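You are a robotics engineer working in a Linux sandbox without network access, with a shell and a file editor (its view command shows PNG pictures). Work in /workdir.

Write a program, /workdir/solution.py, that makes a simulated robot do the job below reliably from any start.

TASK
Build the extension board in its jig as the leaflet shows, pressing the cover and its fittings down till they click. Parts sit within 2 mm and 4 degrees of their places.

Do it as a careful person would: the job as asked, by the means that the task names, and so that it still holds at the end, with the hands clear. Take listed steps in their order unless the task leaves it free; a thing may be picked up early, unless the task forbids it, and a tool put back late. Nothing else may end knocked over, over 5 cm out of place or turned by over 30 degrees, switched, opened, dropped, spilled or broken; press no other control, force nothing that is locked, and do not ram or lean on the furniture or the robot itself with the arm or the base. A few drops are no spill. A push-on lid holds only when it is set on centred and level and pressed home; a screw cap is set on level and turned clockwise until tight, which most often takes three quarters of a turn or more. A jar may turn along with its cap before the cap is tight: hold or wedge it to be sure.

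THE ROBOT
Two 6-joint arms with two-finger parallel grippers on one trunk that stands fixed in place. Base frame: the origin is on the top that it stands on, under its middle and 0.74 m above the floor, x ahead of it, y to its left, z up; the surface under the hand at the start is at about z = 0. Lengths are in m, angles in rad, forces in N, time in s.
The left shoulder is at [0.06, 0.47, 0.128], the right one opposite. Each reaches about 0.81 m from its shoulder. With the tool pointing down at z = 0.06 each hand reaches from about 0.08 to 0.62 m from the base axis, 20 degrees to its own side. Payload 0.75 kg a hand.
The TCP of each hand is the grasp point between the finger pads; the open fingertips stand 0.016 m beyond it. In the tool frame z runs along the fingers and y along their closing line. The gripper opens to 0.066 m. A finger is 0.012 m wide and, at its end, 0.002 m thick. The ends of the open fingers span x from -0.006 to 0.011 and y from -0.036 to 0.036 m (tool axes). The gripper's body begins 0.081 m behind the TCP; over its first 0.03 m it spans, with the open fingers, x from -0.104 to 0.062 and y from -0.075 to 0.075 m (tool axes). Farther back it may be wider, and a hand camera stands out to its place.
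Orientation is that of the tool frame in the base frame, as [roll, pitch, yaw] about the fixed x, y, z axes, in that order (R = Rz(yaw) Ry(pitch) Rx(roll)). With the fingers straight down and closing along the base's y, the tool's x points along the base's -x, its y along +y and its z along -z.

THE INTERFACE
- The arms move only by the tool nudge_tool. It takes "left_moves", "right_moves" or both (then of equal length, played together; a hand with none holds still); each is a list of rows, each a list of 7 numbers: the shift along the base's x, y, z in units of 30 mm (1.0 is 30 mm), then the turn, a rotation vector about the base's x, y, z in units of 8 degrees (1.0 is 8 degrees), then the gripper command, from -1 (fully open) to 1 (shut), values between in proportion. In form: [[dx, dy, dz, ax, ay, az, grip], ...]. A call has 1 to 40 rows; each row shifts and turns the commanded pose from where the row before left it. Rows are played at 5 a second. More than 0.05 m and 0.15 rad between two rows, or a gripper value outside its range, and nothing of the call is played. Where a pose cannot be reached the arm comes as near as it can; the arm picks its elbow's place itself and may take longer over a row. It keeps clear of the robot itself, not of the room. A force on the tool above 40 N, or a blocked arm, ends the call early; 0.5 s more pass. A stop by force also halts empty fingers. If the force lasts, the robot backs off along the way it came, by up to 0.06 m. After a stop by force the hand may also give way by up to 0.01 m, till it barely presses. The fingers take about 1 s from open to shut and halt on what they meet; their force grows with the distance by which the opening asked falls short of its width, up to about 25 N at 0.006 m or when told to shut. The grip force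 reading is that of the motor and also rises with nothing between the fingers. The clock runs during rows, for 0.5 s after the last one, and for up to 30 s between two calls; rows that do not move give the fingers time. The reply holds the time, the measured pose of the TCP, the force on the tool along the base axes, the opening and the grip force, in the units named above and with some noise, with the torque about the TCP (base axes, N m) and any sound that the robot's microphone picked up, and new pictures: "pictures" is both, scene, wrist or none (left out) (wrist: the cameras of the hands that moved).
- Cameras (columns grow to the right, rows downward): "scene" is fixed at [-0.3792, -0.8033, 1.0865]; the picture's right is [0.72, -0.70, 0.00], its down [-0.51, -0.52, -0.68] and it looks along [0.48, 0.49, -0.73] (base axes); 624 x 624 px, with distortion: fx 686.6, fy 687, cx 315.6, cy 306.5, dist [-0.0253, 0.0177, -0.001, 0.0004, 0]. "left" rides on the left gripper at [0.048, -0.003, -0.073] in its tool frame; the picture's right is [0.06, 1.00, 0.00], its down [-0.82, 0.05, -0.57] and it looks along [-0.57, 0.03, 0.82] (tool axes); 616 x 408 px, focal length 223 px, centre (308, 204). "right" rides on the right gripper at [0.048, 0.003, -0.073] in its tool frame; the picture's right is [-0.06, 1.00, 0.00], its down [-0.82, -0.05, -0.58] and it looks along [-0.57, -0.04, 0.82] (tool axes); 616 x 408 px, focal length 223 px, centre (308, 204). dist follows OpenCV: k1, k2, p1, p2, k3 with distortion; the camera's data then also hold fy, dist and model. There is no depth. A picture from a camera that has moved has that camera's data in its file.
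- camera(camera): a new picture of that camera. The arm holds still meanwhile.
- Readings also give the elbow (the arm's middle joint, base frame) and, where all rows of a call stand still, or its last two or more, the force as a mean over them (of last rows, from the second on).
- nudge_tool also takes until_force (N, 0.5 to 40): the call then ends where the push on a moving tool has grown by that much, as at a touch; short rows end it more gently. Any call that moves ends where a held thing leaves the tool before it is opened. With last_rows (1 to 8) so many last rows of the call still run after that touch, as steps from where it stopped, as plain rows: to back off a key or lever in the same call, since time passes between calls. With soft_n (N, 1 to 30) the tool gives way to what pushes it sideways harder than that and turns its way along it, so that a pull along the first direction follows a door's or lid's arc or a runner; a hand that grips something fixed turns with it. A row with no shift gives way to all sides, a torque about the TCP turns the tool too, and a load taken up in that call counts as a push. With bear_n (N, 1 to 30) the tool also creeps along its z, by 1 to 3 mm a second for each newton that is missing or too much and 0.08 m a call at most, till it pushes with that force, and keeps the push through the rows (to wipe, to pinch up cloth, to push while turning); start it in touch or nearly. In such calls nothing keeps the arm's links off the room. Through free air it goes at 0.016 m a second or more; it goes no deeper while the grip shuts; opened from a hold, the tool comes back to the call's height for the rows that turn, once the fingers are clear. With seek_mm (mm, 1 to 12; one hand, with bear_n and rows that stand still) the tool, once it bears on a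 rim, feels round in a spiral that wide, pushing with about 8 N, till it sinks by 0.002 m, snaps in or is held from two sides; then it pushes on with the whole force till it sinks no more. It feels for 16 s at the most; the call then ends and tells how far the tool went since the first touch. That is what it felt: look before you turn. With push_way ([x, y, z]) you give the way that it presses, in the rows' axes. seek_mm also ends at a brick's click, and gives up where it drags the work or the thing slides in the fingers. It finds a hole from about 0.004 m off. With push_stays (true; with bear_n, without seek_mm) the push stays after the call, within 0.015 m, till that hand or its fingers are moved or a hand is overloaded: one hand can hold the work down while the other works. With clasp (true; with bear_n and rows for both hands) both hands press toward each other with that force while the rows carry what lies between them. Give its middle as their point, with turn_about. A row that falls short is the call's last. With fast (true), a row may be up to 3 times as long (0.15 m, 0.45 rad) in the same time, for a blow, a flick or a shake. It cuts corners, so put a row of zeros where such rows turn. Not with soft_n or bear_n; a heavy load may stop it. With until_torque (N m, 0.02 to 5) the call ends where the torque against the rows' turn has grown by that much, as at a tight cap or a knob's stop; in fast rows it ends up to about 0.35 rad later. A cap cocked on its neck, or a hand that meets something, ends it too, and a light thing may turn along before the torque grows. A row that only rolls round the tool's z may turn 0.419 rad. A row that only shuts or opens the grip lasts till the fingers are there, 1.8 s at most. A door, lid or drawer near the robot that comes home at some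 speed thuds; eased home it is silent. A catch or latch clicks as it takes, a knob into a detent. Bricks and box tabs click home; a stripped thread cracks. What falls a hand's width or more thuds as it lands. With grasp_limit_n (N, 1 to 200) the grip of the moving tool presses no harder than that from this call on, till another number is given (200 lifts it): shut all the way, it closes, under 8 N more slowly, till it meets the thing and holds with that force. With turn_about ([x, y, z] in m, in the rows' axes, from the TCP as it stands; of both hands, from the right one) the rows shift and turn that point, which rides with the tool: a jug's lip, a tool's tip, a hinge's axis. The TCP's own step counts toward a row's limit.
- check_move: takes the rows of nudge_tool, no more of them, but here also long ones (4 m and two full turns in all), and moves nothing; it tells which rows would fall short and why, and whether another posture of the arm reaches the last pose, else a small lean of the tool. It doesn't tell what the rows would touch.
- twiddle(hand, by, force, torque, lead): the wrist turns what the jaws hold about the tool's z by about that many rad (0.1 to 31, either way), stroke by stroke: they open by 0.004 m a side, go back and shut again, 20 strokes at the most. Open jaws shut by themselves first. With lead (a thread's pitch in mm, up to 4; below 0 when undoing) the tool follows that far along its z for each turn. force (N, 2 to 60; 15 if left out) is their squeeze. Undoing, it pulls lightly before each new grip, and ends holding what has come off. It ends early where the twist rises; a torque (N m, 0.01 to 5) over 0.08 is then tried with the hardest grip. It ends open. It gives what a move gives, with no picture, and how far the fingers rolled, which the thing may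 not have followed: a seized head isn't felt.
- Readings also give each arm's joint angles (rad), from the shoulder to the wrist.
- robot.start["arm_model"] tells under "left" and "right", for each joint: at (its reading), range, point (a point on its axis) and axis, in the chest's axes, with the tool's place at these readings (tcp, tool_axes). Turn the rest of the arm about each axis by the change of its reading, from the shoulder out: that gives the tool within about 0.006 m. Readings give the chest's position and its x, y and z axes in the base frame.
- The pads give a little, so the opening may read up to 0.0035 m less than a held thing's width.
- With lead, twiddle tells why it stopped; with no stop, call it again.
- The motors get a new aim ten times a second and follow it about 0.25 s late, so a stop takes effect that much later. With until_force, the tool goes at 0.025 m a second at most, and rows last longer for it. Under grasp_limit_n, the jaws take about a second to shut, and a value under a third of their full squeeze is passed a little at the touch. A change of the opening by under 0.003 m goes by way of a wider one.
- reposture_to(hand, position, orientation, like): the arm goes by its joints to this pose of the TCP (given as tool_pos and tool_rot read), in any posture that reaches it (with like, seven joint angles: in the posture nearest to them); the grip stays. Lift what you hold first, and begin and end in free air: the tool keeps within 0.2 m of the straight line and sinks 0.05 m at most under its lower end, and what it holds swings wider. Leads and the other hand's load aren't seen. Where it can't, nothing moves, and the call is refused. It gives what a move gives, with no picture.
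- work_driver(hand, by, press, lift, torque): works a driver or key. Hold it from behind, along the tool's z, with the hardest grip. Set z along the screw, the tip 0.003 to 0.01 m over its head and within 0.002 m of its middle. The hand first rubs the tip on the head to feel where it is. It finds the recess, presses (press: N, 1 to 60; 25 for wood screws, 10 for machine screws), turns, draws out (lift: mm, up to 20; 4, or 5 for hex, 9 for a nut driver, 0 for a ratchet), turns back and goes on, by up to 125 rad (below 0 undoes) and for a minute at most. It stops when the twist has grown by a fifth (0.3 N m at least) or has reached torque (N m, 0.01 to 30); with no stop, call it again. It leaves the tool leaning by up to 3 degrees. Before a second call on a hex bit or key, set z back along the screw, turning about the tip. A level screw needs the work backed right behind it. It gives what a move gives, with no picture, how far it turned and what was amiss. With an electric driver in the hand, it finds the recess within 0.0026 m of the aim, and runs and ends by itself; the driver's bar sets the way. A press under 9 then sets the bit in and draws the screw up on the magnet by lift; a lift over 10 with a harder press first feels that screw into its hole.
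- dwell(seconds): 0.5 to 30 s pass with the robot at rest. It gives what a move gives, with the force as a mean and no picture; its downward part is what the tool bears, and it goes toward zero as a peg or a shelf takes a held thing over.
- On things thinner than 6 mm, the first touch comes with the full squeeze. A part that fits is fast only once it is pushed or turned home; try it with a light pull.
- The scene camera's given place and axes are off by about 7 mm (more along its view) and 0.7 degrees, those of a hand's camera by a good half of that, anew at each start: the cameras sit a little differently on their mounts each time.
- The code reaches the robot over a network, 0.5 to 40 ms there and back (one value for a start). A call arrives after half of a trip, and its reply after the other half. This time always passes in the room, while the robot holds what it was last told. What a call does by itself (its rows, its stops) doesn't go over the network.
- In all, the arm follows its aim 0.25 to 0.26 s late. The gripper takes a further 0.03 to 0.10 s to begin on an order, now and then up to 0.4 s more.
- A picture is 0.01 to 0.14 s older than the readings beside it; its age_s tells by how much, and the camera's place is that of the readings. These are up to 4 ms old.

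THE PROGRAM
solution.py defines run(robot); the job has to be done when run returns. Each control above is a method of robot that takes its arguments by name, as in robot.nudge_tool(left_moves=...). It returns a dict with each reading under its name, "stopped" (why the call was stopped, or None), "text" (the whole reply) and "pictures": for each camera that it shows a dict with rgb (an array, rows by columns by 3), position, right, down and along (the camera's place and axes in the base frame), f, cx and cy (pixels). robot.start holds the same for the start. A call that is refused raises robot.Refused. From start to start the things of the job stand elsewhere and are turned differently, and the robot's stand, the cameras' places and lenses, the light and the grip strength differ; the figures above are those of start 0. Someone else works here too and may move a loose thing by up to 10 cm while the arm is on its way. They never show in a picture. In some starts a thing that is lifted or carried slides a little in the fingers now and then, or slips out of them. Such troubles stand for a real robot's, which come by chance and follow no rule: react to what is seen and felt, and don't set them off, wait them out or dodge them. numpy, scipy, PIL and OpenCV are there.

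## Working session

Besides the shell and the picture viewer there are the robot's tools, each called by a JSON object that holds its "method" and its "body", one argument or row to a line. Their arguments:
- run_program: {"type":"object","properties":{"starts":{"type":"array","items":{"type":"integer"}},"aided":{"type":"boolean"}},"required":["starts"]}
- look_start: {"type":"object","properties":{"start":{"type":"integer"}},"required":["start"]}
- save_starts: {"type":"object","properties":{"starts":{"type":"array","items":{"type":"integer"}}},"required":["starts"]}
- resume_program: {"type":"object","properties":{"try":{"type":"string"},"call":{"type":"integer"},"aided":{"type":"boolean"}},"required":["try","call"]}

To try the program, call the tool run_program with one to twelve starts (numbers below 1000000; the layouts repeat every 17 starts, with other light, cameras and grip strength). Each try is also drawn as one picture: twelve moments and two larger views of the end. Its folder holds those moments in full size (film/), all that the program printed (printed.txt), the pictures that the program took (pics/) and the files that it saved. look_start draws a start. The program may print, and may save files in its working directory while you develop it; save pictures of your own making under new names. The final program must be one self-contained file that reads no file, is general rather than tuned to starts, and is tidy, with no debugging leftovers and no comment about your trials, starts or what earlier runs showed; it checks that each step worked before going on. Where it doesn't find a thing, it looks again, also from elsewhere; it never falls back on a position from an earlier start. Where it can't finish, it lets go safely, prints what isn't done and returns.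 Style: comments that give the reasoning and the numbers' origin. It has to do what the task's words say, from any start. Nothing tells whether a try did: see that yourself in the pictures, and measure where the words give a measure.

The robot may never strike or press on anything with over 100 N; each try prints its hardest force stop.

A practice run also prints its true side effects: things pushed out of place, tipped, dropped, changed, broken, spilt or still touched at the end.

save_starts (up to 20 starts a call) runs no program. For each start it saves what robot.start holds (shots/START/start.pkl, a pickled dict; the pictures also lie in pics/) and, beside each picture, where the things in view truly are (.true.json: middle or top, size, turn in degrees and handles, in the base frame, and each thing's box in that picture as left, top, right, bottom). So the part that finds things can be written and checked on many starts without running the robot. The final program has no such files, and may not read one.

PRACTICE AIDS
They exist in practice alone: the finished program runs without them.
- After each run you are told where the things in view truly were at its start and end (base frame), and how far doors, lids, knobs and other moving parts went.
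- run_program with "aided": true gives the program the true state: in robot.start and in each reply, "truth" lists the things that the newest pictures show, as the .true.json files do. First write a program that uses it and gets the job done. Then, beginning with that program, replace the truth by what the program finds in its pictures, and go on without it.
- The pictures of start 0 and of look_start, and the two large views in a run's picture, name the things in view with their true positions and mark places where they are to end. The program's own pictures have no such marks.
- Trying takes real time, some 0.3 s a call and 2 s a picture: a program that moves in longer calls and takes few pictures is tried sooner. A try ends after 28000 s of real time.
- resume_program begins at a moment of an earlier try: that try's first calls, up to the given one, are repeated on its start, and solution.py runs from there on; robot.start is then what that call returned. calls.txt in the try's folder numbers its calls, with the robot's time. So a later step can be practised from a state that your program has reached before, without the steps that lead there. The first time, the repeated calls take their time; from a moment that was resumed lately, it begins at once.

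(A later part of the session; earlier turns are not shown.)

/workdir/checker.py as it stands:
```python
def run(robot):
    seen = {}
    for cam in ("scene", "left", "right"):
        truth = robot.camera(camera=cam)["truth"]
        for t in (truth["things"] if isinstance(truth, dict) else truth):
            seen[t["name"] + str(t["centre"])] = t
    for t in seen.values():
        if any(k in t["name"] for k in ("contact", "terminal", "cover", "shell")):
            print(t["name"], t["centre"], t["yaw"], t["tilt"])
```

```bash
cd /workdir && sed -n 1,60p solution.py && echo ...... && sed -n 325,520p solution.py
```

```text
"""Builds the extension board in its jig, in the leaflet's order: shell, three contact strips, terminal
block, cover, four sockets, switch, pilot lens and fuse holder.

The arms are soft and read degrees off, while the parts fit to under a millimetre. So all that is exact
comes from the hand cameras: meshes of the parts are fitted to the pictures, which also calibrates the
arms, and just before a part goes in, it and the board are measured in one and the same picture.

A step counts as done when its catch is heard to snap or, if it has none, when the part is seen in its
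place. Whatever goes otherwise is a Setback: the hand is emptied, the part is sought anew, set upright
if it has fallen, and the step is tried again. Lengths are in mm and angles in rad unless marked DEG.
"""
import collections
import functools
import itertools

import cv2
import numpy as np
from scipy import ndimage, optimize
from scipy.spatial.transform import Rotation

DEG = np.pi / 180


# ---------------------------------------------------------------------------------------------
# Poses: 4 x 4 matrices in mm. A twist is [shift in mm, rotation vector in rad].
# ---------------------------------------------------------------------------------------------

def rot(vector):
    return cv2.Rodrigues(np.array(vector, float))[0]


def pose(place=(0, 0, 0), turn=None):
    T = np.eye(4)
    T[:3, 3] = place
    if turn is not None:
        T[:3, :3] = turn
    return T


def flat(x, y, z=0.0, yaw=0.0):
    return pose((x, y, z), rot((0, 0, yaw)))


def inv(T):
    return pose(-T[:3, :3].T @ T[:3, 3], T[:3, :3].T)


def carry(T, points):
    return np.asarray(points, float) @ T[:3, :3].T + T[:3, 3]


def rotvec(R):
    return Rotation.from_matrix(R).as_rotvec()


def from_twist(twist):
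    return pose(twist[:3], rot(twist[3:6]))


def to_twist(T):
......
    m.solid(rings, 0.6 * DARK)
    m.done().sharp[:] = False  # its dark faces cannot be told apart: only the outline is of use
    return m


EASEL = easel_mesh()
FINGERS = {side: finger_mesh(side) for side in (1, -1)}
FINGERTIP = np.array([4.0, 0, 15.5])  # midway between the middles of both tips, in the tool's frame


class Kind:
    """What is known about one sort of thing.

    grips: (turn of the closing line from the part's y, width there); grip_at: where the fingertips
    go; slide: how far along x the grip may be moved; turns: turns about z that leave it the same;
    depth: how far it goes into its place; clicks: whether it has to be pressed home; press_at:
    where, if not on the middle of its top; straddle: how far apart the fingers are then, along y.
    """

    def __init__(self, name, mesh, grips=(), grip_at=(0, 0, 0), slide=0, turns=1, depth=0,
                 clicks=False, press_at=None, straddle=0):
        self.name, self.mesh, self.grips, self.grip_at = name, mesh, grips, np.array(grip_at, float)
        self.slide, self.turns, self.depth, self.clicks = slide, turns, depth, clicks
        self.body = [(mesh, np.eye(4))]
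        self.symmetries = [flat(0, 0, 0, 2 * np.pi * k / turns) for k in range(turns)]
        self.top = mesh.high[2]
        self.press_at, self.straddle = press_at or (0, 0, self.top), straddle
        self.radius = np.linalg.norm(np.maximum(mesh.high, -mesh.low)[:2])
        # Any higher than this over its place, it may be standing on the rim; a long one with one end.
        self.proud = depth - 4 if self.radius < 50 else depth / 2 - 0.5
        self.gauge = 35 < (mesh.high - mesh.low)[1] < 120  # broad and level, so of use for the calibration


QUARTER = np.pi / 2
ROUND = 12  # a round part is tried at this many turns
JIG, LEAFLET = Kind("jig", jig_mesh()), Kind("leaflet", leaflet_mesh())
STAND, BLOCK = Kind("strip stand", stand_mesh(), turns=2), Kind("small parts stand", block_mesh(), turns=2)
# The fingertips stay 1 to 3 mm over whatever the part comes to rest in.
SHELL = Kind("shell", shell_mesh(), [(0, 58)], (0, 0, 3), slide=40, depth=8)
COVER = Kind("cover", cover_mesh(), [(0, 58)], (0, 0, 11), slide=40, depth=10, clicks=True,
             press_at=(-16, 0, 28))  # on a bar between two windows
STRIPS = {name: Kind(name + " strip", strip_mesh(name), [(0, 8)], (TABS[name], 0, 14.5),
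                     turns=1 if TABS[name] else 2, depth=RECESS) for name in CHANNELS}
TERMINAL = Kind("terminal block", terminal_mesh(), [(0, 32), (QUARTER, 18)], (0, 0, 9.5),
                turns=2, depth=RECESS)
SOCKET = Kind("socket", socket_mesh(), [(0, 46), (QUARTER, 40)], (0, 0, 11), depth=11, clicks=True)
# A push on the sloping rocker would tilt the switch, and a catch holds a part as it finds it. So a
# finger presses on each end of its frame, with 2 mm to spare toward the rocker's high end and the edge.
SWITCH = Kind("switch", switch_mesh(), [(0, 28), (QUARTER, 19)], (0, 0, 11), depth=11, clicks=True,
              press_at=(0, 0.2, 18), straddle=23)
LENS = Kind("pilot lens", turned_mesh(3.6, ((5.9, 9), (5.9, 18), (3.6, 20.7)), 0.9 * WHITE, YELLOW),
            [(k * np.pi / 6, 12) for k in range(6)], (0, 0, 9), turns=ROUND, depth=9, clicks=True)
FUSE = Kind("fuse holder", turned_mesh(4.4, ((6.9, 9), (6.9, 20.8)), STEEL, DARK),
            [(k * np.pi / 6, 14) for k in range(6)], (0, 0, 9), turns=ROUND, depth=9, clicks=True)

# The leaflet's steps in their order: each part with its place in the jig's frame.
STEPS = ([(SHELL, flat(0, 0, JIG_TOP))]
         + [(STRIPS[name], flat(30, y, SHELL_TOP - RECESS)) for name, y in CHANNELS.items()]
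         + [(TERMINAL, flat(-92, 0, SHELL_TOP - RECESS)), (COVER, flat(0, 0, SHELL_TOP))]
         + [(kind, flat(x, y, COVER_TOP - kind.depth)) for kind, x, y in
            [(SOCKET, x, 0) for x in WINDOWS] + [(SWITCH, -79, 0), (LENS, -109, 13.5), (FUSE, -109, -13.5)]])
# Large things are sought first, so that no piece of them is taken for a small one.
SOUGHT = (LEAFLET, JIG, STAND, COVER, SHELL, BLOCK, SOCKET, TERMINAL, *STRIPS.values(), SWITCH, LENS, FUSE)
RACKS = {LENS: BLOCK, FUSE: BLOCK, **{strip: STAND for strip in STRIPS.values()}}
COUNTS = {kind: len(WINDOWS) if kind is SOCKET else 1 for kind in SOUGHT}


# ---------------------------------------------------------------------------------------------
# Fitting meshes to a picture. Across every visible edge of a mesh, the colour profile that the
# meshes predict is slid over the picture's; the pose that explains most matches is then sought.
# ---------------------------------------------------------------------------------------------

STEP = 0.5   # px between the points of a profile
HALF = 7     # points on each side of an edge that a predicted profile has


def slopes(profiles):
    """Colour slopes along profiles. Shadows change only brightness, so its slope counts less."""
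    slope = np.diff(profiles, axis=1)
    hue = ndimage.gaussian_filter1d(profiles[:, 1:] + profiles[:, :-1], 2 / STEP, 1, mode="nearest") + 4
    hue /= np.linalg.norm(hue, axis=2, keepdims=True)
    brightening = (slope * hue).sum(2, keepdims=True)
    return slope - brightening * hue + 0.5 * brightening / np.sqrt(3)


class View:
    """One picture of a hand camera. `camera` is its best known pose in the base frame."""

    def __init__(self, picture, camera):
        self.rgb = np.asarray(picture["rgb"], np.float32)[..., :3]
        # Exposure and colour cast differ between pictures; the green table serves as a grey card.
        sample = self.rgb[::4, ::4].reshape(-1, 3)
        green = sample[(sample[:, 1] > 1.1 * sample[:, ::2].max(1)) & (sample[:, 1] > 45)]
        gain = np.float32(TABLE / np.median(green, axis=0) if len(green) > 150 else np.ones(3))
        self.rgb, self.ceiling = np.minimum(self.rgb, 250) * gain, np.float32(250) * gain  # brighter is burnt out
        self.f = picture["f"]
        self.centre = np.array([picture["cx"], picture["cy"]]) - 0.5  # pixel middles are whole
        self.size = np.array(self.rgb.shape[1::-1])
        self.camera = camera
        self.hidden = np.zeros(self.rgb.shape[:2], bool)
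        self.toplight = 0.5  # share of the light on level faces that upright ones do not get

    @staticmethod
    def from_above(pitch):
        """An empty view from 100 m up, which is as good as a plan with `pitch` mm to the pixel."""
        return View(dict(rgb=np.zeros((1, 1, 3)), f=1e5 / pitch, cx=0.5, cy=0.5), pose((0, 0, 1e5), np.diag([-1, 1, -1])))

    def project(self, points):
        return points[..., :2] / np.maximum(points[..., 2:], 1e-3) * self.f + self.centre

    def rays(self, uv):
        uv = np.asarray(uv, float)
        return np.concatenate([(uv - self.centre) / self.f, np.ones(uv.shape[:-1] + (1,))], -1)

    def ground(self, uv, z):
        """Where the rays through these pixels meet the level plane at height z."""
        rays = self.rays(uv) @ self.camera[:3, :3].T
        reach = (z - self.camera[2, 3]) / np.minimum(rays[..., 2:], -1e-3)
        return self.camera[:3, 3] + rays * reach

    def shows(self, uv, margin=1):
        inside = ((uv >= margin) & (uv <= self.size - 1 - margin)).all(-1)
        pixel = np.clip(np.round(uv), 0, self.size - 1).astype(int)
        return inside & ~self.hidden[pixel[..., 1], pixel[..., 0]]

    def sample(self, uv):
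        uv = uv.astype(np.float32)
        return cv2.remap(np.asarray(self.rgb, np.float32), uv[..., 0], uv[..., 1], cv2.INTER_CUBIC,
                         borderMode=cv2.BORDER_REPLICATE)

    def cast(self, scene, uv):
        """Colour, depth and index of what `scene` (mesh, pose in camera) shows at these pixels."""
        order = np.argsort(uv[:, 0])
        u, v = uv[order].T
        rays = self.rays(uv[order])
        colour = np.tile(np.array(TABLE, float), (len(u), 1))
        depth, owner = np.full(len(u), np.inf), np.full(len(u), -1)
        for index, (mesh, T) in enumerate(scene):
            corners = carry(T, mesh.corners)
            normals = mesh.normals @ T[:3, :3].T
            offsets = (normals * carry(T, mesh.anchors)).sum(1)
            pixels = self.project(corners)
            low = np.minimum.reduceat(pixels, mesh.starts)
            high = np.maximum.reduceat(pixels, mesh.starts)
            first, last = np.searchsorted(u, low[:, 0]), np.searchsorted(u, high[:, 0])
            wanted = ((offsets < 0) & (last > first) & (high[:, 1] > v.min()) & (low[:, 1] < v.max())
                      & (np.maximum.reduceat(corners[:, 2], mesh.starts) > 1))
            if not wanted.any():
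                continue
            walls = np.cross(corners, carry(T, mesh.successors))
            up = np.clip(normals @ self.camera[2, :3, None], -0.3, 1)
            shaded = np.hypot(mesh.colours * (0.5 + self.toplight * up), mesh.gloss * TABLE * np.clip(1 - 2 * up, 0, 1))
            for f in np.flatnonzero(wanted):
                rows = v[first[f]:last[f]]
                hit = first[f] + np.flatnonzero((rows >= low[f, 1]) & (rows <= high[f, 1]))
                for k, span in enumerate(mesh.spans[f]):
                    if len(hit):
                        hit = hit[((rays[hit] @ walls[span].T).max(1) <= 0) == (k == 0)]
                if len(hit):
                    along = offsets[f] / (rays[hit] @ normals[f])
                    nearer = along < depth[hit]
                    hit = hit[nearer]
                    depth[hit], owner[hit] = along[nearer], index
                    colour[hit] = shaded[f]
        back = np.argsort(order)
        return colour[back], depth[back], owner[back]

    def edge_points(self, mesh, T, spacing):
        """Points on the outline and creases of a mesh, with the edge's normal in the picture."""
        eye = inv(T)[:3, 3]
        facing = ((eye - mesh.anchors) * mesh.normals).sum(1) > 0
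        seen = facing[mesh.sides].sum(1)
        edges = mesh.edges[(seen == 1) | ((seen == 2) & mesh.sharp)]
        a, b = mesh.corners[edges], mesh.successors[edges]
        # Steps of at most 0.5 mm are thinned to the wanted spacing, which is in pixels.
        counts = np.ceil(np.linalg.norm(b - a, axis=1) / 0.5).astype(int)
        which = np.repeat(np.arange(len(edges)), counts)
        share = (np.arange(len(which)) - (np.cumsum(counts) - counts)[which] + 0.5) / counts[which]
        points = a[which] + (b - a)[which] * share[:, None]
        in_camera = carry(T, points)
        uv = self.project(in_camera)
        tangent = self.project(carry(T, points + ((b - a) / counts[:, None])[which])) - uv
        length = np.linalg.norm(tangent, axis=1) * ((in_camera[:, 2] > 15) & self.shows(uv, 3))
        keep = np.flatnonzero(np.diff(np.floor(np.cumsum(length) / spacing), prepend=0))
        normal = tangent[keep, ::-1] * [-1, 1] / length[keep, None]
        return points[keep], uv[keep], normal, edges[which[keep]], share[keep]


class Edges:
    """The visible edge points of one body, each with its match score at every offset."""

    def __init__(self, view, body, T, others, reach, spacing, most=450):
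        self.view = view
        scene = [(mesh, T @ place) for mesh, place in body] + others
        found = [view.edge_points(mesh, T @ place, spacing) for mesh, place in body]
        X = np.vstack([carry(place, f[0]) for (_, place), f in zip(body, found)])
```

```bash
cd /workdir && grep -n "^TABS\|^CHANNELS" solution.py && sed -n '/^def strip_mesh/,/^def cover_mesh/p' solution.py && sed -n '/^def terminal_mesh/,/^def socket_mesh/p' solution.py | head -30; ls pics v | head -80
```

```text
196:CHANNELS = {"red": -16, "green": 0, "black": 16}
199:TABS = {"red": -46, "green": 0, "black": 46}
def strip_mesh(name):
    m = Mesh()
    m.box(176, 5.4, 0, 8, 0.7 * STRIP_COLOURS[name])  # it lies in the shade of what it carries
    m.box(172, 3.7, 8, 10.4, 1.1 * BRASS)
    for x, y in itertools.product(WINDOWS, (-2, 2)):
        m.box(10, 0.8, 8, 14.5, 2 * BRASS, x - 30, y)
    m.box(15.4, 7.8, 8, 23, STRIP_COLOURS[name], TABS[name])
    return m.done()


def terminal_mesh():
    m = Mesh()
    screws = [m.mark(circle(2.75, 18.8, x, y, 10), 0.7 * BRASS) for x in (-4.5, 4.5) for y in (-10, 0, 10)]
    m.solid([oblong(18.3, 32.1, z) for z in (0, 18.8)], ORANGE, screws)
    return m.done()


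def socket_mesh():
    m = Mesh(gloss=0.8)
    holes = [m.mark(circle(r, 18.9, x, y, 12), 0.7 * DARK)
             for r, x, y in ((3.9, 0, 11.2), (2.9, -9.5, -11), (2.9, 9.5, -11))]
    m.box(34, 38, 0, 11.5, 0.6 * WHITE)
    m.solid([oblong(39.8, 45.8, z, radius=2.5) for z in (11.5, 18.9)], WHITE, holes)
    return m.done()


def switch_mesh():
    m = Mesh(gloss=0.25)
    m.box(14, 22, 0, 11, DARK)
    m.solid([oblong(18.6, 27.7, z, radius=1.2) for z in (11, 18)], DARK)
    rocker = oblong(12.2, 20.2, 20.3, 0, -0.4)
    rocker[:, 2] += 1.45 * np.sign(rocker[:, 1])
    m.solid([oblong(12.2, 20.2, 18, 0, -0.4), rocker], RED)
    return m.done()


def turned_mesh(stem, head, stem_colour, colour):
    m = Mesh(gloss=0.37)
    m.solid([circle(stem, z) for z in (0, head[0][1])], stem_colour)
    m.solid([circle(r, z) for r, z in head], colour)
    m.done().sharp[:] = False  # with the glints on it, only its outline is to be trusted
    return m


def stand_mesh():
    m = Mesh()
    slots = [m.pit(oblong(181.4, 8.2, 12, 0, y), SLOT, 0.7 * WOOD, 0.3 * WOOD) for y in (-33, 0, 33)]
    m.solid([oblong(200, 100, z, radius=3) for z in (0, 12)], WOOD, slots)
    return m.done()


def block_mesh():
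    m = Mesh()
    holes = [m.mark(circle(5, 14, x, 0, 12), 0.25 * WOOD) for x in (-22, 22)]
    m.solid([oblong(90, 40, z, radius=3) for z in (0, 14)], WOOD, holes)
    return m.done()


def leaflet_mesh():
    """The easel's face with its two large drawings. Its frame lies in the middle of the front edge."""
    m = Mesh()

    def leaning(outline):
        return np.array([[x, y * np.sin(LEAFLET_LEAN), y * np.cos(LEAFLET_LEAN)] for x, y, *_ in outline])

    jigs = leaning(oblong(181, 62, 0, 102, 47)), leaning([(-175, 60), (-52, 13), (-20, 36), (-150, 86)])
    boards = leaning(oblong(146, 35, 0, 102, 47)), leaning([(-152, 60), (-56, 27), (-41, 41), (-142, 79)])
    for jig, board in zip(jigs, boards):
        m.face(jig, 0.75 * WOOD, [m.mark(board, 0.7 * BLUE)])
    m.face(leaning(oblong(420, 306, 0, 0, 153)), 0.85 * WHITE, jigs)
    return m.done()


def easel_mesh():
    """The space that the leaflet takes up with its prop and its foot plate."""
    m = Mesh()
    m.solid([oblong(424, 197, 0, 0, 96.5), oblong(424, 4, 266, 0, 153)], WHITE)
    return m.done()


def finger_mesh(side):
    """A finger's blade in the tool's frame, with the inner side of its tip at y = 0."""
    m, rings = Mesh(), []
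    for z, front, back, inner, outer in ((-43, 20.4, -22.3, 5.9, 27.5), (15, 9.0, -0.9, -0.1, 1.7)):
        ring = np.array([[front, outer, z], [back, outer, z], [back, inner, z], [front, inner, z]])
        rings.append((ring * [1, side, 1])[::side])
    m.solid(rings, 0.6 * DARK)
    m.done().sharp[:] = False  # its dark faces cannot be told apart: only the outline is of use
    return m


EASEL = easel_mesh()
FINGERS = {side: finger_mesh(side) for side in (1, -1)}
FINGERTIP = np.array([4.0, 0, 15.5])  # midway between the middles of both tips, in the tool's frame


class Kind:
    """What is known about one sort of thing.

    grips: (turn of the closing line from the part's y, width there); grip_at: where the fingertips
    go; slide: how far along x the grip may be moved; turns: turns about z that leave it the same;
    depth: how far it goes into its place; clicks: whether it has to be pressed home; press_at:
    where, if not on the middle of its top; straddle: how far apart the fingers are then, along y.
    """

    def __init__(self, name, mesh, grips=(), grip_at=(0, 0, 0), slide=0, turns=1, depth=0,
                 clicks=False, press_at=None, straddle=0):
        self.name, self.mesh, self.grips, self.grip_at = name, mesh, grips, np.array(grip_at, float)
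        self.slide, self.turns, self.depth, self.clicks = slide, turns, depth, clicks
        self.body = [(mesh, np.eye(4))]
        self.symmetries = [flat(0, 0, 0, 2 * np.pi * k / turns) for k in range(turns)]
        self.top = mesh.high[2]
        self.press_at, self.straddle = press_at or (0, 0, self.top), straddle
        self.radius = np.linalg.norm(np.maximum(mesh.high, -mesh.low)[:2])
        # Any higher than this over its place, it may be standing on the rim; a long one with one end.
        self.proud = depth - 4 if self.radius < 50 else depth / 2 - 0.5
        self.gauge = 35 < (mesh.high - mesh.low)[1] < 120  # broad and level, so of use for the calibration


QUARTER = np.pi / 2
ROUND = 12  # a round part is tried at this many turns
JIG, LEAFLET = Kind("jig", jig_mesh()), Kind("leaflet", leaflet_mesh())
STAND, BLOCK = Kind("strip stand", stand_mesh(), turns=2), Kind("small parts stand", block_mesh(), turns=2)
# The fingertips stay 1 to 3 mm over whatever the part comes to rest in.
SHELL = Kind("shell", shell_mesh(), [(0, 58)], (0, 0, 3), slide=40, depth=8)
COVER = Kind("cover", cover_mesh(), [(0, 58)], (0, 0, 11), slide=40, depth=10, clicks=True,
             press_at=(-16, 0, 28))  # on a bar between two windows
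STRIPS = {name: Kind(name + " strip", strip_mesh(name), [(0, 8)], (TABS[name], 0, 14.5),
                     turns=1 if TABS[name] else 2, depth=RECESS) for name in CHANNELS}
TERMINAL = Kind("terminal block", terminal_mesh(), [(0, 32), (QUARTER, 18)], (0, 0, 9.5),
                turns=2, depth=RECESS)
SOCKET = Kind("socket", socket_mesh(), [(0, 46), (QUARTER, 40)], (0, 0, 11), depth=11, clicks=True)
# A push on the sloping rocker would tilt the switch, and a catch holds a part as it finds it. So a
# finger presses on each end of its frame, with 2 mm to spare toward the rocker's high end and the edge.
SWITCH = Kind("switch", switch_mesh(), [(0, 28), (QUARTER, 19)], (0, 0, 11), depth=11, clicks=True,
              press_at=(0, 0.2, 18), straddle=23)
LENS = Kind("pilot lens", turned_mesh(3.6, ((5.9, 9), (5.9, 18), (3.6, 20.7)), 0.9 * WHITE, YELLOW),
            [(k * np.pi / 6, 12) for k in range(6)], (0, 0, 9), turns=ROUND, depth=9, clicks=True)
FUSE = Kind("fuse holder", turned_mesh(4.4, ((6.9, 9), (6.9, 20.8)), STEEL, DARK),
            [(k * np.pi / 6, 14) for k in range(6)], (0, 0, 9), turns=ROUND, depth=9, clicks=True)

# The leaflet's steps in their order: each part with its place in the jig's frame.
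STEPS = ([(SHELL, flat(0, 0, JIG_TOP))]
         + [(STRIPS[name], flat(30, y, SHELL_TOP - RECESS)) for name, y in CHANNELS.items()]
         + [(TERMINAL, flat(-92, 0, SHELL_TOP - RECESS)), (COVER, flat(0, 0, SHELL_TOP))]
         + [(kind, flat(x, y, COVER_TOP - kind.depth)) for kind, x, y in
            [(SOCKET, x, 0) for x in WINDOWS] + [(SWITCH, -79, 0), (LENS, -109, 13.5), (FUSE, -109, -13.5)]])
# Large things are sought first, so that no piece of them is taken for a small one.
SOUGHT = (LEAFLET, JIG, STAND, COVER, SHELL, BLOCK, SOCKET, TERMINAL, *STRIPS.values(), SWITCH, LENS, FUSE)
RACKS = {LENS: BLOCK, FUSE: BLOCK, **{strip: STAND for strip in STRIPS.values()}}
COUNTS = {kind: len(WINDOWS) if kind is SOCKET else 1 for kind in SOUGHT}


# ---------------------------------------------------------------------------------------------
# Fitting meshes to a picture. Across every visible edge of a mesh, the colour profile that the
# meshes predict is slid over the picture's; the pose that explains most matches is then sought.
# ---------------------------------------------------------------------------------------------

STEP = 0.5   # px between the points of a profile
HALF = 7     # points on each side of an edge that a predicted profile has


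def slopes(profiles):
    """Colour slopes along profiles. Shadows change only brightness, so its slope counts less."""
    slope = np.diff(profiles, axis=1)
    hue = ndimage.gaussian_filter1d(profiles[:, 1:] + profiles[:, :-1], 2 / STEP, 1, mode="nearest") + 4
    hue /= np.linalg.norm(hue, axis=2, keepdims=True)
    brightening = (slope * hue).sum(2, keepdims=True)
    return slope - brightening * hue + 0.5 * brightening / np.sqrt(3)


class View:
    """One picture of a hand camera. `camera` is its best known pose in the base frame."""

    def __init__(self, picture, camera):
        self.rgb = np.asarray(picture["rgb"], np.float32)[..., :3]
        # Exposure and colour cast differ between pictures; the green table serves as a grey card.
        sample = self.rgb[::4, ::4].reshape(-1, 3)
        green = sample[(sample[:, 1] > 1.1 * sample[:, ::2].max(1)) & (sample[:, 1] > 45)]
        gain = np.float32(TABLE / np.median(green, axis=0) if len(green) > 150 else np.ones(3))
        self.rgb, self.ceiling = np.minimum(self.rgb, 250) * gain, np.float32(250) * gain  # brighter is burnt out
        self.f = picture["f"]
        self.centre = np.array([picture["cx"], picture["cy"]]) - 0.5  # pixel middles are whole
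        self.size = np.array(self.rgb.shape[1::-1])
        self.camera = camera
        self.hidden = np.zeros(self.rgb.shape[:2], bool)
        self.toplight = 0.5  # share of the light on level faces that upright ones do not get

    @staticmethod
    def from_above(pitch):
        """An empty view from 100 m up, which is as good as a plan with `pitch` mm to the pixel."""
        return View(dict(rgb=np.zeros((1, 1, 3)), f=1e5 / pitch, cx=0.5, cy=0.5), pose((0, 0, 1e5), np.diag([-1, 1, -1])))

    def project(self, points):
        return points[..., :2] / np.maximum(points[..., 2:], 1e-3) * self.f + self.centre

    def rays(self, uv):
        uv = np.asarray(uv, float)
        return np.concatenate([(uv - self.centre) / self.f, np.ones(uv.shape[:-1] + (1,))], -1)

    def ground(self, uv, z):
        """Where the rays through these pixels meet the level plane at height z."""
        rays = self.rays(uv) @ self.camera[:3, :3].T
        reach = (z - self.camera[2, 3]) / np.minimum(rays[..., 2:], -1e-3)
        return self.camera[:3, 3] + rays * reach

    def shows(self, uv, margin=1):
        inside = ((uv >= margin) & (uv <= self.size - 1 - margin)).all(-1)
        pixel = np.clip(np.round(uv), 0, self.size - 1).astype(int)
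        return inside & ~self.hidden[pixel[..., 1], pixel[..., 0]]

    def sample(self, uv):
        uv = uv.astype(np.float32)
        return cv2.remap(np.asarray(self.rgb, np.float32), uv[..., 0], uv[..., 1], cv2.INTER_CUBIC,
                         borderMode=cv2.BORDER_REPLICATE)

    def cast(self, scene, uv):
        """Colour, depth and index of what `scene` (mesh, pose in camera) shows at these pixels."""
        order = np.argsort(uv[:, 0])
        u, v = uv[order].T
        rays = self.rays(uv[order])
        colour = np.tile(np.array(TABLE, float), (len(u), 1))
        depth, owner = np.full(len(u), np.inf), np.full(len(u), -1)
        for index, (mesh, T) in enumerate(scene):
            corners = carry(T, mesh.corners)
            normals = mesh.normals @ T[:3, :3].T
            offsets = (normals * carry(T, mesh.anchors)).sum(1)
            pixels = self.project(corners)
            low = np.minimum.reduceat(pixels, mesh.starts)
            high = np.maximum.reduceat(pixels, mesh.starts)
            first, last = np.searchsorted(u, low[:, 0]), np.searchsorted(u, high[:, 0])
            wanted = ((offsets < 0) & (last > first) & (high[:, 1] > v.min()) & (low[:, 1] < v.max())
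                      & (np.maximum.reduceat(corners[:, 2], mesh.starts) > 1))
            if not wanted.any():
                continue
            walls = np.cross(corners, carry(T, mesh.successors))
            up = np.clip(normals @ self.camera[2, :3, None], -0.3, 1)
            shaded = np.hypot(mesh.colours * (0.5 + self.toplight * up), mesh.gloss * TABLE * np.clip(1 - 2 * up, 0, 1))
            for f in np.flatnonzero(wanted):
                rows = v[first[f]:last[f]]
                hit = first[f] + np.flatnonzero((rows >= low[f, 1]) & (rows <= high[f, 1]))
                for k, span in enumerate(mesh.spans[f]):
                    if len(hit):
                        hit = hit[((rays[hit] @ walls[span].T).max(1) <= 0) == (k == 0)]
                if len(hit):
                    along = offsets[f] / (rays[hit] @ normals[f])
                    nearer = along < depth[hit]
                    hit = hit[nearer]
                    depth[hit], owner[hit] = along[nearer], index
                    colour[hit] = shaded[f]
        back = np.argsort(order)
        return colour[back], depth[back], owner[back]

    def edge_points(self, mesh, T, spacing):
        """Points on the outline and creases of a mesh, with the edge's normal in the picture."""
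        eye = inv(T)[:3, 3]
        facing = ((eye - mesh.anchors) * mesh.normals).sum(1) > 0
        seen = facing[mesh.sides].sum(1)
        edges = mesh.edges[(seen == 1) | ((seen == 2) & mesh.sharp)]
        a, b = mesh.corners[edges], mesh.successors[edges]
        # Steps of at most 0.5 mm are thinned to the wanted spacing, which is in pixels.
        counts = np.ceil(np.linalg.norm(b - a, axis=1) / 0.5).astype(int)
        which = np.repeat(np.arange(len(edges)), counts)
        share = (np.arange(len(which)) - (np.cumsum(counts) - counts)[which] + 0.5) / counts[which]
        points = a[which] + (b - a)[which] * share[:, None]
        in_camera = carry(T, points)
        uv = self.project(in_camera)
        tangent = self.project(carry(T, points + ((b - a) / counts[:, None])[which])) - uv
        length = np.linalg.norm(tangent, axis=1) * ((in_camera[:, 2] > 15) & self.shows(uv, 3))
        keep = np.flatnonzero(np.diff(np.floor(np.cumsum(length) / spacing), prepend=0))
        normal = tangent[keep, ::-1] * [-1, 1] / length[keep, None]
        return points[keep], uv[keep], normal, edges[which[keep]], share[keep]


class Edges:
    """The visible edge points of one body, each with its match score at every offset."""

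    def __init__(self, view, body, T, others, reach, spacing, most=450):
        self.view = view
        scene = [(mesh, T @ place) for mesh, place in body] + others
        found = [view.edge_points(mesh, T @ place, spacing) for mesh, place in body]
        X = np.vstack([carry(place, f[0]) for (_, place), f in zip(body, found)])
        uv, normal, self.edge, self.share = (np.concatenate([f[k] for f in found]) for k in (1, 2, 3, 4))
        self.piece = np.repeat(np.arange(len(body)), [len(f[0]) for f in found])
        keep = np.arange(len(X))
        if len(X):
            beside = uv[:, None] + normal[:, None] * np.array([-0.1, 0.1])[:, None]
< truncated lines 290-1869 >
...Setback(f"the {kind.name} cannot be taken where it lies")
            arm, T = plan.arm, plan.tool
            if (T @ arm.mount)[2, 2] > -0.5:  # the camera would look along the table
                T = pose(carry(T, FINGERTIP), rot(Z * yaw_of(T @ pose(turn=DOWN))) @ DOWN) @ pose(-FINGERTIP)
            obstacles, points = self.room.obstacles(), hand_points(plan.opening)
            close = max((arm.within_reach(raised(T, headroom(thing, T) + height)) for height in range(8, 80, 10)),
                        key=lambda station: min(obstacles.gaps(carry(station, points)).min(), 3))
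            # The camera looks back past the fingers, so a long part shows whole only from ahead.
            high = arm.within_reach(raised(close, 42) if kind.radius < 100 else raised(close, 90) @ pose(60 * X))
            if arm.spare(high) < 0 or obstacles.gaps(carry(high, points)).min() < 8:
                high = arm.within_reach(raised(close, 42))
            unchanged = view and view.arm is arm and (apart(T, sent) < [18, 10 * DEG]).all()
            is_high, is_close = unchanged and not low, unchanged and low
            if is_close and (thing.confirmed[0] is view or not wary):
                return plan
            wary = wary and not is_close  # what the close picture does not confirm is looked at once more
            arm.opening, sent, low = plan.opening, T, is_high
            if is_high:
                arm.move(close, picture=True)
            else:
                self.travel(arm, high, picture=True)
            view = self.look(arm, thing)
            if not is_high and thing.confirmed[0] is not view and thing in self.room.things:
                self.lookout.forget(thing)
        raise Setback(f"the pictures disagree about the {kind.name}")

    def pick(self, thing, plan):
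        kind, arm, grasp, goal = thing.kind, plan.arm, plan.grasp, plan.tool
        above = headroom(thing, goal)
        arm.opening = plan.opening
        if apart(arm.tool, goal)[1] > 12 * DEG:
            self.travel(arm, raised(goal, above + 25))
        arm.home_in(raised(goal, above + 4), 1, FINGERTIP)
        if arm.lower((arm.tool - goal)[2, 3], 8) > 3.5:
            raise Setback(f"the fingers do not get down beside the {kind.name}")
        arm.grip(0)
        if abs(arm.gap + 1 - grasp.width) > 2.5:  # the pads give by about 1 mm
            self.lookout.fallen.add(kind)
            raise Setback(f"the {kind.name} is not between the fingers")
        if self.ear.latched and self.on_board(thing):
            raise Setback(f"the {kind.name} has snapped in under the fingers")
        # The pads centre the part and lay it flat between them; the rest of the miss remains.
        tips = pose(FINGERTIP)
        miss = to_twist(inv(arm.tool @ tips) @ goal @ tips) * [1, 0, 1, 0, 1, 0]
        arm.held, arm.width = (thing, tips @ from_twist(miss) @ inv(grasp.tool @ tips)), arm.gap
        arm.anchor, thing.sighting, thing.distance = inv(arm.mount) @ arm.held[1], None, np.inf
        self.rise(arm, 35, picture=True)
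        self.lookout.see_in_hand(arm)

    # Putting down ----------------------------------------------------------------------------

    def let_go(self, arm):
        obstacles = self.room.obstacles(arm.held[:1] if arm.held else ())
        arm.opening, arm.held = arm.gap, None
        arm.grip(obstacles.opening(arm.tool, round(arm.gap + 1))[1])

    def set_down(self, arm, target=None):
        """Puts the held part on the table, at `target` or at a free spot, to be taken afresh."""
        thing, in_tool = arm.held
        obstacles = self.room.obstacles([thing])
        if target is None:
            spots = self.room.free_spots(thing, thing.rest)
            costs = [strain(arm, T @ inv(in_tool)) + obstacles.crowding(carry(T @ inv(in_tool), hand_points(arm.gap + 8)))
                     + np.linalg.norm((T - thing.T)[:2, 3]) / 200 for T in spots]
            if min(costs, default=np.inf) == np.inf:
                raise Setback(f"there is no free spot for the {thing.kind.name}")
            target = spots[np.argmin(costs)]
        self.travel(arm, raised(target, 30) @ inv(in_tool), picture=True)
        self.lookout.see_in_hand(arm)
        goal = target @ inv(arm.held[1])
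        arm.home_in(raised(goal, 7), 2.5)
        arm.lower((arm.tool - goal)[2, 3] + 0.5)
        self.let_go(arm)
        thing.rest, turn = max(itertools.product(rests_of(thing.kind), thing.kind.symmetries),
                               key=lambda pair: pair[0].T[2, :3] @ (target @ pair[1])[2, :3])
        x, y, _, yaw = thing.rest.place(thing.T @ turn)
        thing.T, thing.doubt, thing.lead = flat(x, y, 0, yaw) @ thing.rest.T, None, 0
        thing.distance = 300
        self.lookout.fallen.add(thing.kind)
        self.rise(arm, headroom(thing, arm.tool) + 25)

    def insert(self, arm, place):
        """Lowers the held part into its place, to just short of its catch if it has one."""
        thing, lookout = arm.held[0], self.lookout
        kind = thing.kind

        def over(height):
            return lookout.board @ raised(place, height) @ inv(arm.held[1])

        def offset():
            return (inv(lookout.board @ place) @ thing.T)[:3, 3]

        def inside():
            # The switch is tall and narrow: unless it is well down, it can tip and wedge when let go.
            height = kind.proud - (kind is SWITCH)
            return self.ear.latched or offset()[2] < height and np.hypot(*offset()[:2]) < 4

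        def take_aim(pushed=False):
            lookout.see_in_hand(arm, pushed)
            lookout.register(arm.view())

        self.travel(arm, over(kind.depth + 25), picture=True)
        take_aim()
        for attempt in range(3):
            arm.move(over(kind.depth + 11), picture=True)
            take_aim(pushed=attempt > 0)
            arm.home_in(over(kind.depth + 3.5), 0.35, arm.held[1][:3, 3])
            # A socket's catch lies so low that fingers opening there would drag on the cover.
            arm.lower(offset()[2] - (4.3 if kind is SOCKET else 2.5 * kind.clicks))
            if not inside():
                arm.seek()
            if inside():
                return
            self.rise(arm, 22)
        raise Setback(f"the {kind.name} does not go in")

    def press(self, arm, thing, turn):
        """Presses on a part with the fingertips, ever harder, till it is heard to snap in."""
        kind, self.pressed = thing.kind, True

        def touch(turn, height=0):
            return raised(pose(carry(thing.T, kind.press_at), turn), height) @ pose(-FINGERTIP)

        if kind.straddle:
            turn = min((thing.T[:3, :3] @ rot(Z * yaw) @ DOWN for yaw in (0, np.pi)),
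                       key=lambda turn: strain(arm, touch(turn)) + 0.2 * apart(touch(turn), arm.tool)[1])
        if kind.straddle or np.linalg.norm((touch(turn) - arm.tool)[:3, 3]) > 70 or arm is not self.active:
            self.travel(arm, touch(turn, 25), picture=True)
            self.lookout.register(arm.view())
        arm.grip(kind.straddle)
        # Till it is pressed, its top may stand up to 7 mm proud.
        arm.home_in(touch(turn, kind.top - kind.press_at[2] + 9), 0.5 if kind.straddle else 1)
        arm.lower((arm.tool - touch(turn))[2, 3] - 2)
        aim = arm.aim
        for force in (3, 7, 11, 16, 0, 7, 16, 22):
            arm.play([arm.pushed(aim, force)], 2)
            if self.ear.latched:
                break
        arm.play([aim], 1)
        arm.move(arm.within_reach(touch(turn, 35)))

    def verify(self, arm, thing):
        """Whether a part lies in its place. If it has no click to prove that, it is seen from the side."""
        if thing.kind.clicks and self.lookout.in_place(arm.view(), thing):
            return True
        view = self.look_across(thing.T, thing.kind).view()
        return (self.lookout.in_place(view, thing)
                or self.lookout.in_place(self.look_across(thing.T, thing.kind, view.camera[:3, 3]).view(), thing))

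    def seat(self, arm, thing, place, seen=False):
        """Leaves a part in its place, checks that it lies there unless that has been `seen`, and presses it home."""
        kind = thing.kind
        self.let_go(arm)
        thing.seat, thing.T, left = place, self.lookout.board @ place, arm.tool
        try:
            self.rise(arm, headroom(thing, left) + 15, picture=kind.clicks)
            if not (seen or self.ear.latched or self.verify(arm, thing)):
                raise Setback(f"the {kind.name} does not lie in its place")
            if kind.clicks and not self.ear.latched:
                self.press(arm, thing, left[:3, :3])
                if not self.ear.latched:
                    raise Setback(f"the {kind.name} does not click")
        except Setback:
            self.lookout.unseat(thing)
            raise

    def inspect(self):
        """Strips and terminal block only lie in the shell, so a knock may have moved any of them."""
        for thing in self.room.built():
            if thing.kind is not SHELL and not self.verify(self.active, thing):
                self.lookout.unseat(thing)
                raise Setback(f"the {thing.kind.name} has come out of its place")
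        self.mishandled = 0

    # The steps -------------------------------------------------------------------------------

    def pending(self):
        """The steps whose places are still empty."""
        return [(kind, place) for kind, place in STEPS if not any(
            thing.kind is kind and apart(thing.seat, place)[0] < 1 for thing in self.room.built())]

    def caught(self, thing, place):
        """Whether a part sits on its catch and is better pressed than taken out again.

        Even before it clicks, a fitting's catch can hold well enough to lift the whole board out of the
        jig. So it is pulled only if it still stands well up, and is cocked or has been pressed in vain.
        The cover comes off freely till it has clicked.
        """
        kind, offset = thing.kind, inv(self.lookout.board @ place) @ thing.T
        height = 3 if self.pressed or tilt_of(offset) > 4 * DEG else kind.proud
        holding = self.ear.latched if kind is COVER else kind.clicks
        return holding and thing.rest.upright and (np.abs(offset[:3, 3]) < [3, 3, height]).all()

    def bring(self, thing, place, plan):
        """Takes a part and leaves it in its place."""
        kind = thing.kind
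        self.mishandled += 1
        self.pick(thing, plan)
        arm, seat, self.pressed = plan.arm, inv(self.lookout.board) @ plan.target, False
        if np.linalg.norm((seat - place)[:3, 3]) > 10:
            self.set_down(arm, plan.target)
            raise Setback(f"the {kind.name} had to be put down and taken another way")
        place, self.ear.latched = turned_like(kind, place, seat), False
        try:
            self.insert(arm, place)
        except Setback:
            # One that slips out just over its place may have dropped into it.
            if arm.holds() or np.linalg.norm((thing.T - self.lookout.board @ place)[:2, 3]) > 5:
                raise
        self.seat(arm, thing, place)
        self.mishandled -= 1

    def build_in(self):
        """Does the first step that is still to be done."""
        kind, place = self.pending()[0]
        thing = self.choose(kind, place)
        uncovered = not any(other.kind is COVER for other in self.room.built())
        if uncovered and (kind is COVER or self.mishandled) and not self.on_board(thing):
            self.inspect()
        # A cover that has failed to go on is put aside, to show what is under it.
        plan = self.approach(thing, None if kind is COVER and self.on_board(thing) else place)
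        if self.caught(thing, place):
            self.seat(plan.arm, thing, place, seen=True)
        else:
            self.bring(thing, place, plan)
        self.ear.latched = False
        if not self.room.loose(kind) or COUNTS[kind] == 1:
            self.lookout.fallen.discard(kind)
        if sum(other.kind is kind for other in self.room.built()) == COUNTS[kind]:
            self.room.things = [other for other in self.room.things if other not in self.room.loose(kind)]

    def recover(self):
        """Empties the hand, gets it clear and looks at what has become of the part."""
        arm = self.active
        if arm is None:
            return
        if arm.holds():
            self.rise(arm, 25)
            return self.set_down(arm)
        thing = arm.held and arm.held[0]
        if arm.opening == 0:
            self.let_go(arm)
        self.rise(arm, max(75 - arm.tool[2, 3], 15))
        if thing:
            self.lookout.forget(thing)
            self.lookout.fallen.add(thing.kind)
        else:
            self.look(arm)

    def attempt(self, step, tries):
        """Tries a step, recovering from each setback. Returns the last one if it never succeeds."""
        trouble = None
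        for arm in self.arms:
            arm.mishaps.clear()
        for _ in range(tries):
            try:
                if trouble:
                    self.recover()
                return step()
            except (Setback, self.arms[0].robot.Refused) as setback:
                print(f"Setback: {setback}.")
                trouble = setback
                if self.active:
                    self.active.mishaps.append(self.active.tool)
        return trouble

    def stand_clear(self):
        if self.active and self.active.held:
            self.recover()
        if self.active:
            self.park(self.active)

    def run(self):
        trouble = self.attempt(self.survey, 3)
        for _ in range(len(STEPS) + 6):  # a few may have to be done again
            if self.pending() and not trouble:
                trouble = self.attempt(self.build_in, 14)
        self.attempt(self.stand_clear, 3)
        if self.pending():
            print(f"Stopped because {trouble or 'parts keep coming out'}.",
                  "Not built in:", ", ".join(kind.name for kind, _ in self.pending()))


def headroom(thing, tool):
    """How far the fingertips have to rise from a tool pose to be over a thing's top."""
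    top = carry(thing.T, thing.kind.mesh.corners)[:, 2].max()
    return top - carry(tool, FINGERTIP)[2] + 5 * np.sin(tilt_of(tool))


def run(robot):
    Job(robot).run()
def terminal_mesh():
    m = Mesh()
    screws = [m.mark(circle(2.75, 18.8, x, y, 10), 0.7 * BRASS) for x in (-4.5, 4.5) for y in (-10, 0, 10)]
    m.solid([oblong(18.3, 32.1, z) for z in (0, 18.8)], ORANGE, screws)
    return m.done()


def socket_mesh():
pics:

v:
P.pkl
a.png
b.png
before.txt
c.png
d.png
d0.txt
d1.txt
e.png
finger.pkl
finger2.pkl
k1.pkl
lay.png
leaf.png
m1.png
m2.png
r0.pkl
r1.pkl
rows0.pkl
rows1.pkl
rs.txt
scenes0.png
scenes12.png
scenes16.png
scenes4.png
scenes8.png
series.pkl
series2.pkl
series3.pkl
sg_021_start18.pkl
sg_022_start17.pkl
sg_022_start19.pkl
sg_022_start20.pkl
sg_022_start21.pkl
sg_022_start23.pkl
strips.pkl
tabs.pkl
```

```bash
cd /workdir && python - <<'EOF'
import cv2,numpy as np
fs=['runs/069_start517/pics/170_left.png','runs/069_start521/pics/178_left.png','runs/069_start520/pics/162_left.png','runs/070_start522/pics/166_left.png']
T=[]
for f in fs:
    im=cv2.imread(f)[0:260,:]; im=cv2.resize(im,None,fx=1.25,fy=1.25,interpolation=cv2.INTER_CUBIC)
    cv2.putText(im,f.split('/')[1][-3:],(5,22),0,.8,(0,255,255),2);T.append(im)
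cv2.imwrite('/tmp/a.png',np.vstack([np.hstack(T[:2]),np.hstack(T[2:])]))
EOF
```

```text
(no output)
```

View /tmp/a.png

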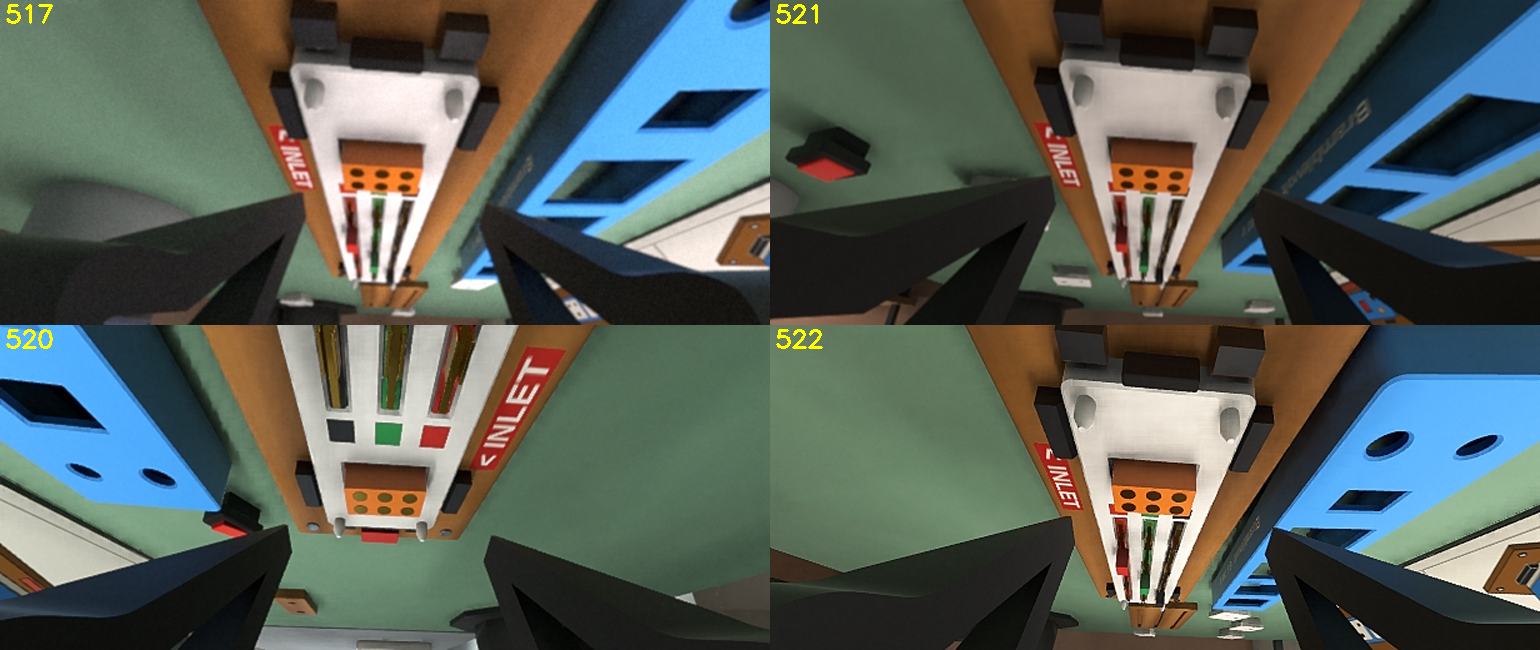

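View /workdir/v/leaf.png

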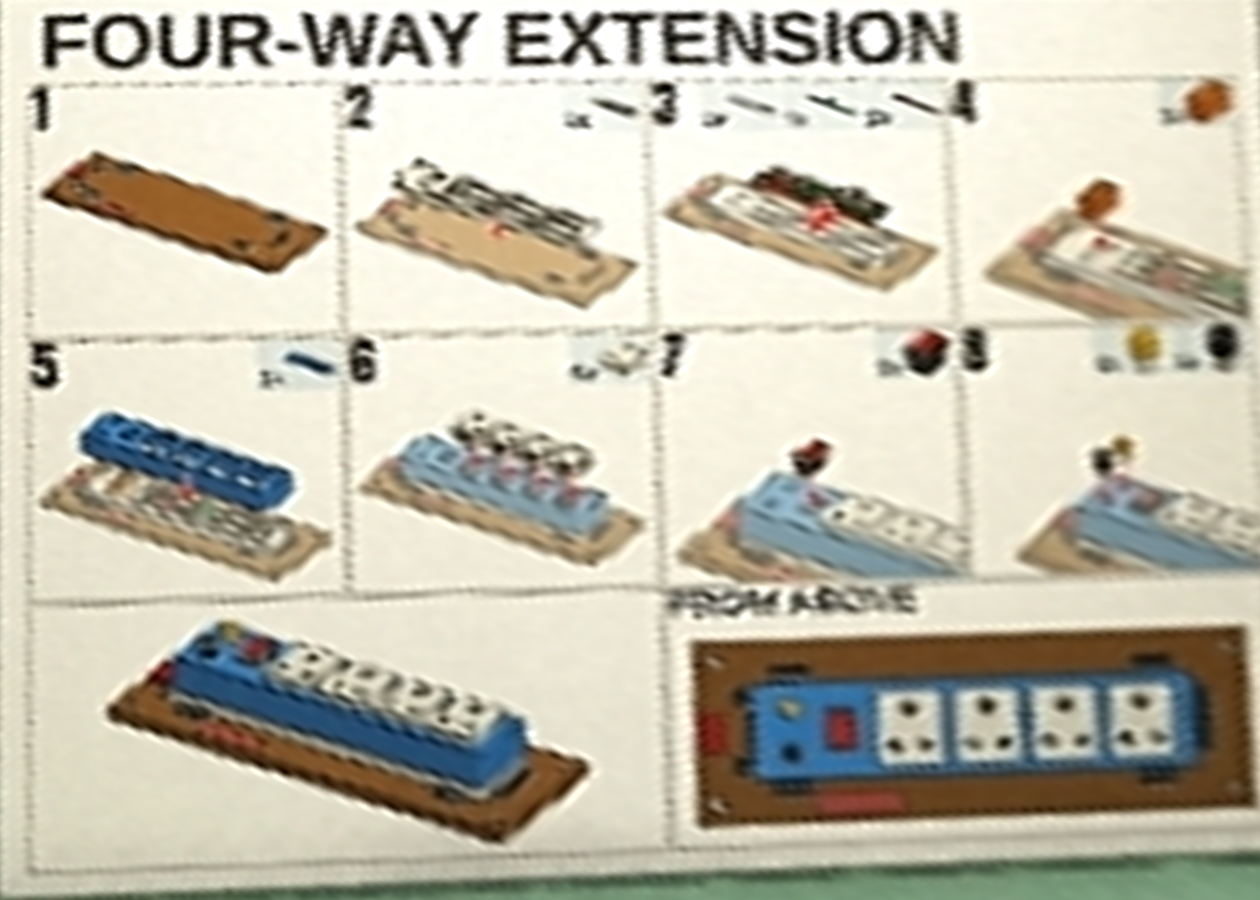

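```bash
cd /workdir && cp checker.py solution.py
```

```text
(no output)
```

{"method": "resume_program", "body": {
  "try": "runs/070_start523",
  "call": 144,
  "aided": true
}}

```text
start 523: the program ran to its end; ended at 428 s after 3 calls; force stops 0; side effects: none; picture: runs/079_start523/film.png
truly, at the start (base frame, m): white lower shell middle [0.306, 0.361, 0.011], turned -85.0 degrees; red contact strip middle [0.347, -0.258, 0.017], turned -91.0 degrees; green contact strip middle [0.38, -0.259, 0.017], turned -91.0 degrees; black contact strip middle [0.511, -0.314, 0.012], turned -83.0 degrees; terminal block middle [0.114, 0.283, 0.01], turned 24.0 degrees; blue cover middle [0.413, 0.042, 0.014], turned 99.0 degrees; socket insert middle [0.106, -0.294, 0.01], turned 104.0 degrees; socket insert middle [0.144, -0.121, 0.01], turned 175.0 degrees; socket insert middle [0.36, -0.458, 0.01], turned -172.0 degrees; socket insert middle [0.186, -0.206, 0.01], turned 150.0 degrees; switch module middle [0.161, 0.323, 0.011], turned 155.0 degrees; fuse holder middle [0.38, 0.47, 0.011], turned -70.0 degrees; pilot lens middle [0.593, 0.331, 0.01], turned 34.0 degrees; strip stand middle [0.347, -0.258, 0.006], turned -91.0 degrees; leaflet middle [0.58, 0.025, 0.133], turned -91.0 degrees; small parts stand middle [0.405, 0.395, 0.007], turned -90.0 degrees
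truly, at the end (base frame, m): white lower shell middle [0.301, 0.027, 0.021], turned -90.0 degrees; red contact strip middle [0.284, -0.005, 0.026], turned -90.0 degrees; green contact strip middle [0.3, -0.004, 0.026], turned -90.0 degrees; black contact strip middle [0.316, -0.005, 0.026], turned -90.0 degrees; terminal block middle [0.301, 0.118, 0.024], turned -90.0 degrees; blue cover middle [0.413, 0.042, 0.014], turned 99.0 degrees; socket insert middle [0.106, -0.294, 0.01], turned 104.0 degrees; socket insert middle [0.144, -0.121, 0.01], turned 175.0 degrees; socket insert middle [0.36, -0.458, 0.01], turned -172.0 degrees; socket insert middle [0.186, -0.206, 0.01], turned 150.0 degrees; switch module middle [0.161, 0.323, 0.011], turned 155.0 degrees; fuse holder middle [0.38, 0.47, 0.011], turned -70.0 degrees; pilot lens middle [0.593, 0.331, 0.01], turned 34.0 degrees; leaflet middle [0.58, 0.025, 0.133], turned -91.0 degrees; strip stand middle [0.346, -0.258, 0.006], turned -91.0 degrees; small parts stand middle [0.405, 0.395, 0.007], turned -90.0 degrees
white lower shell [0.301, 0.027, 0.021] -90.0 0
red contact strip [0.284, -0.005, 0.026] -90.0 0
green contact strip [0.3, -0.004, 0.026] -90.0 0
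black contact strip [0.316, -0.005, 0.026] -90.0 0
terminal block [0.301, 0.118, 0.024] -90.0 0
blue cover [0.413, 0.042, 0.014] 99.0 0
```

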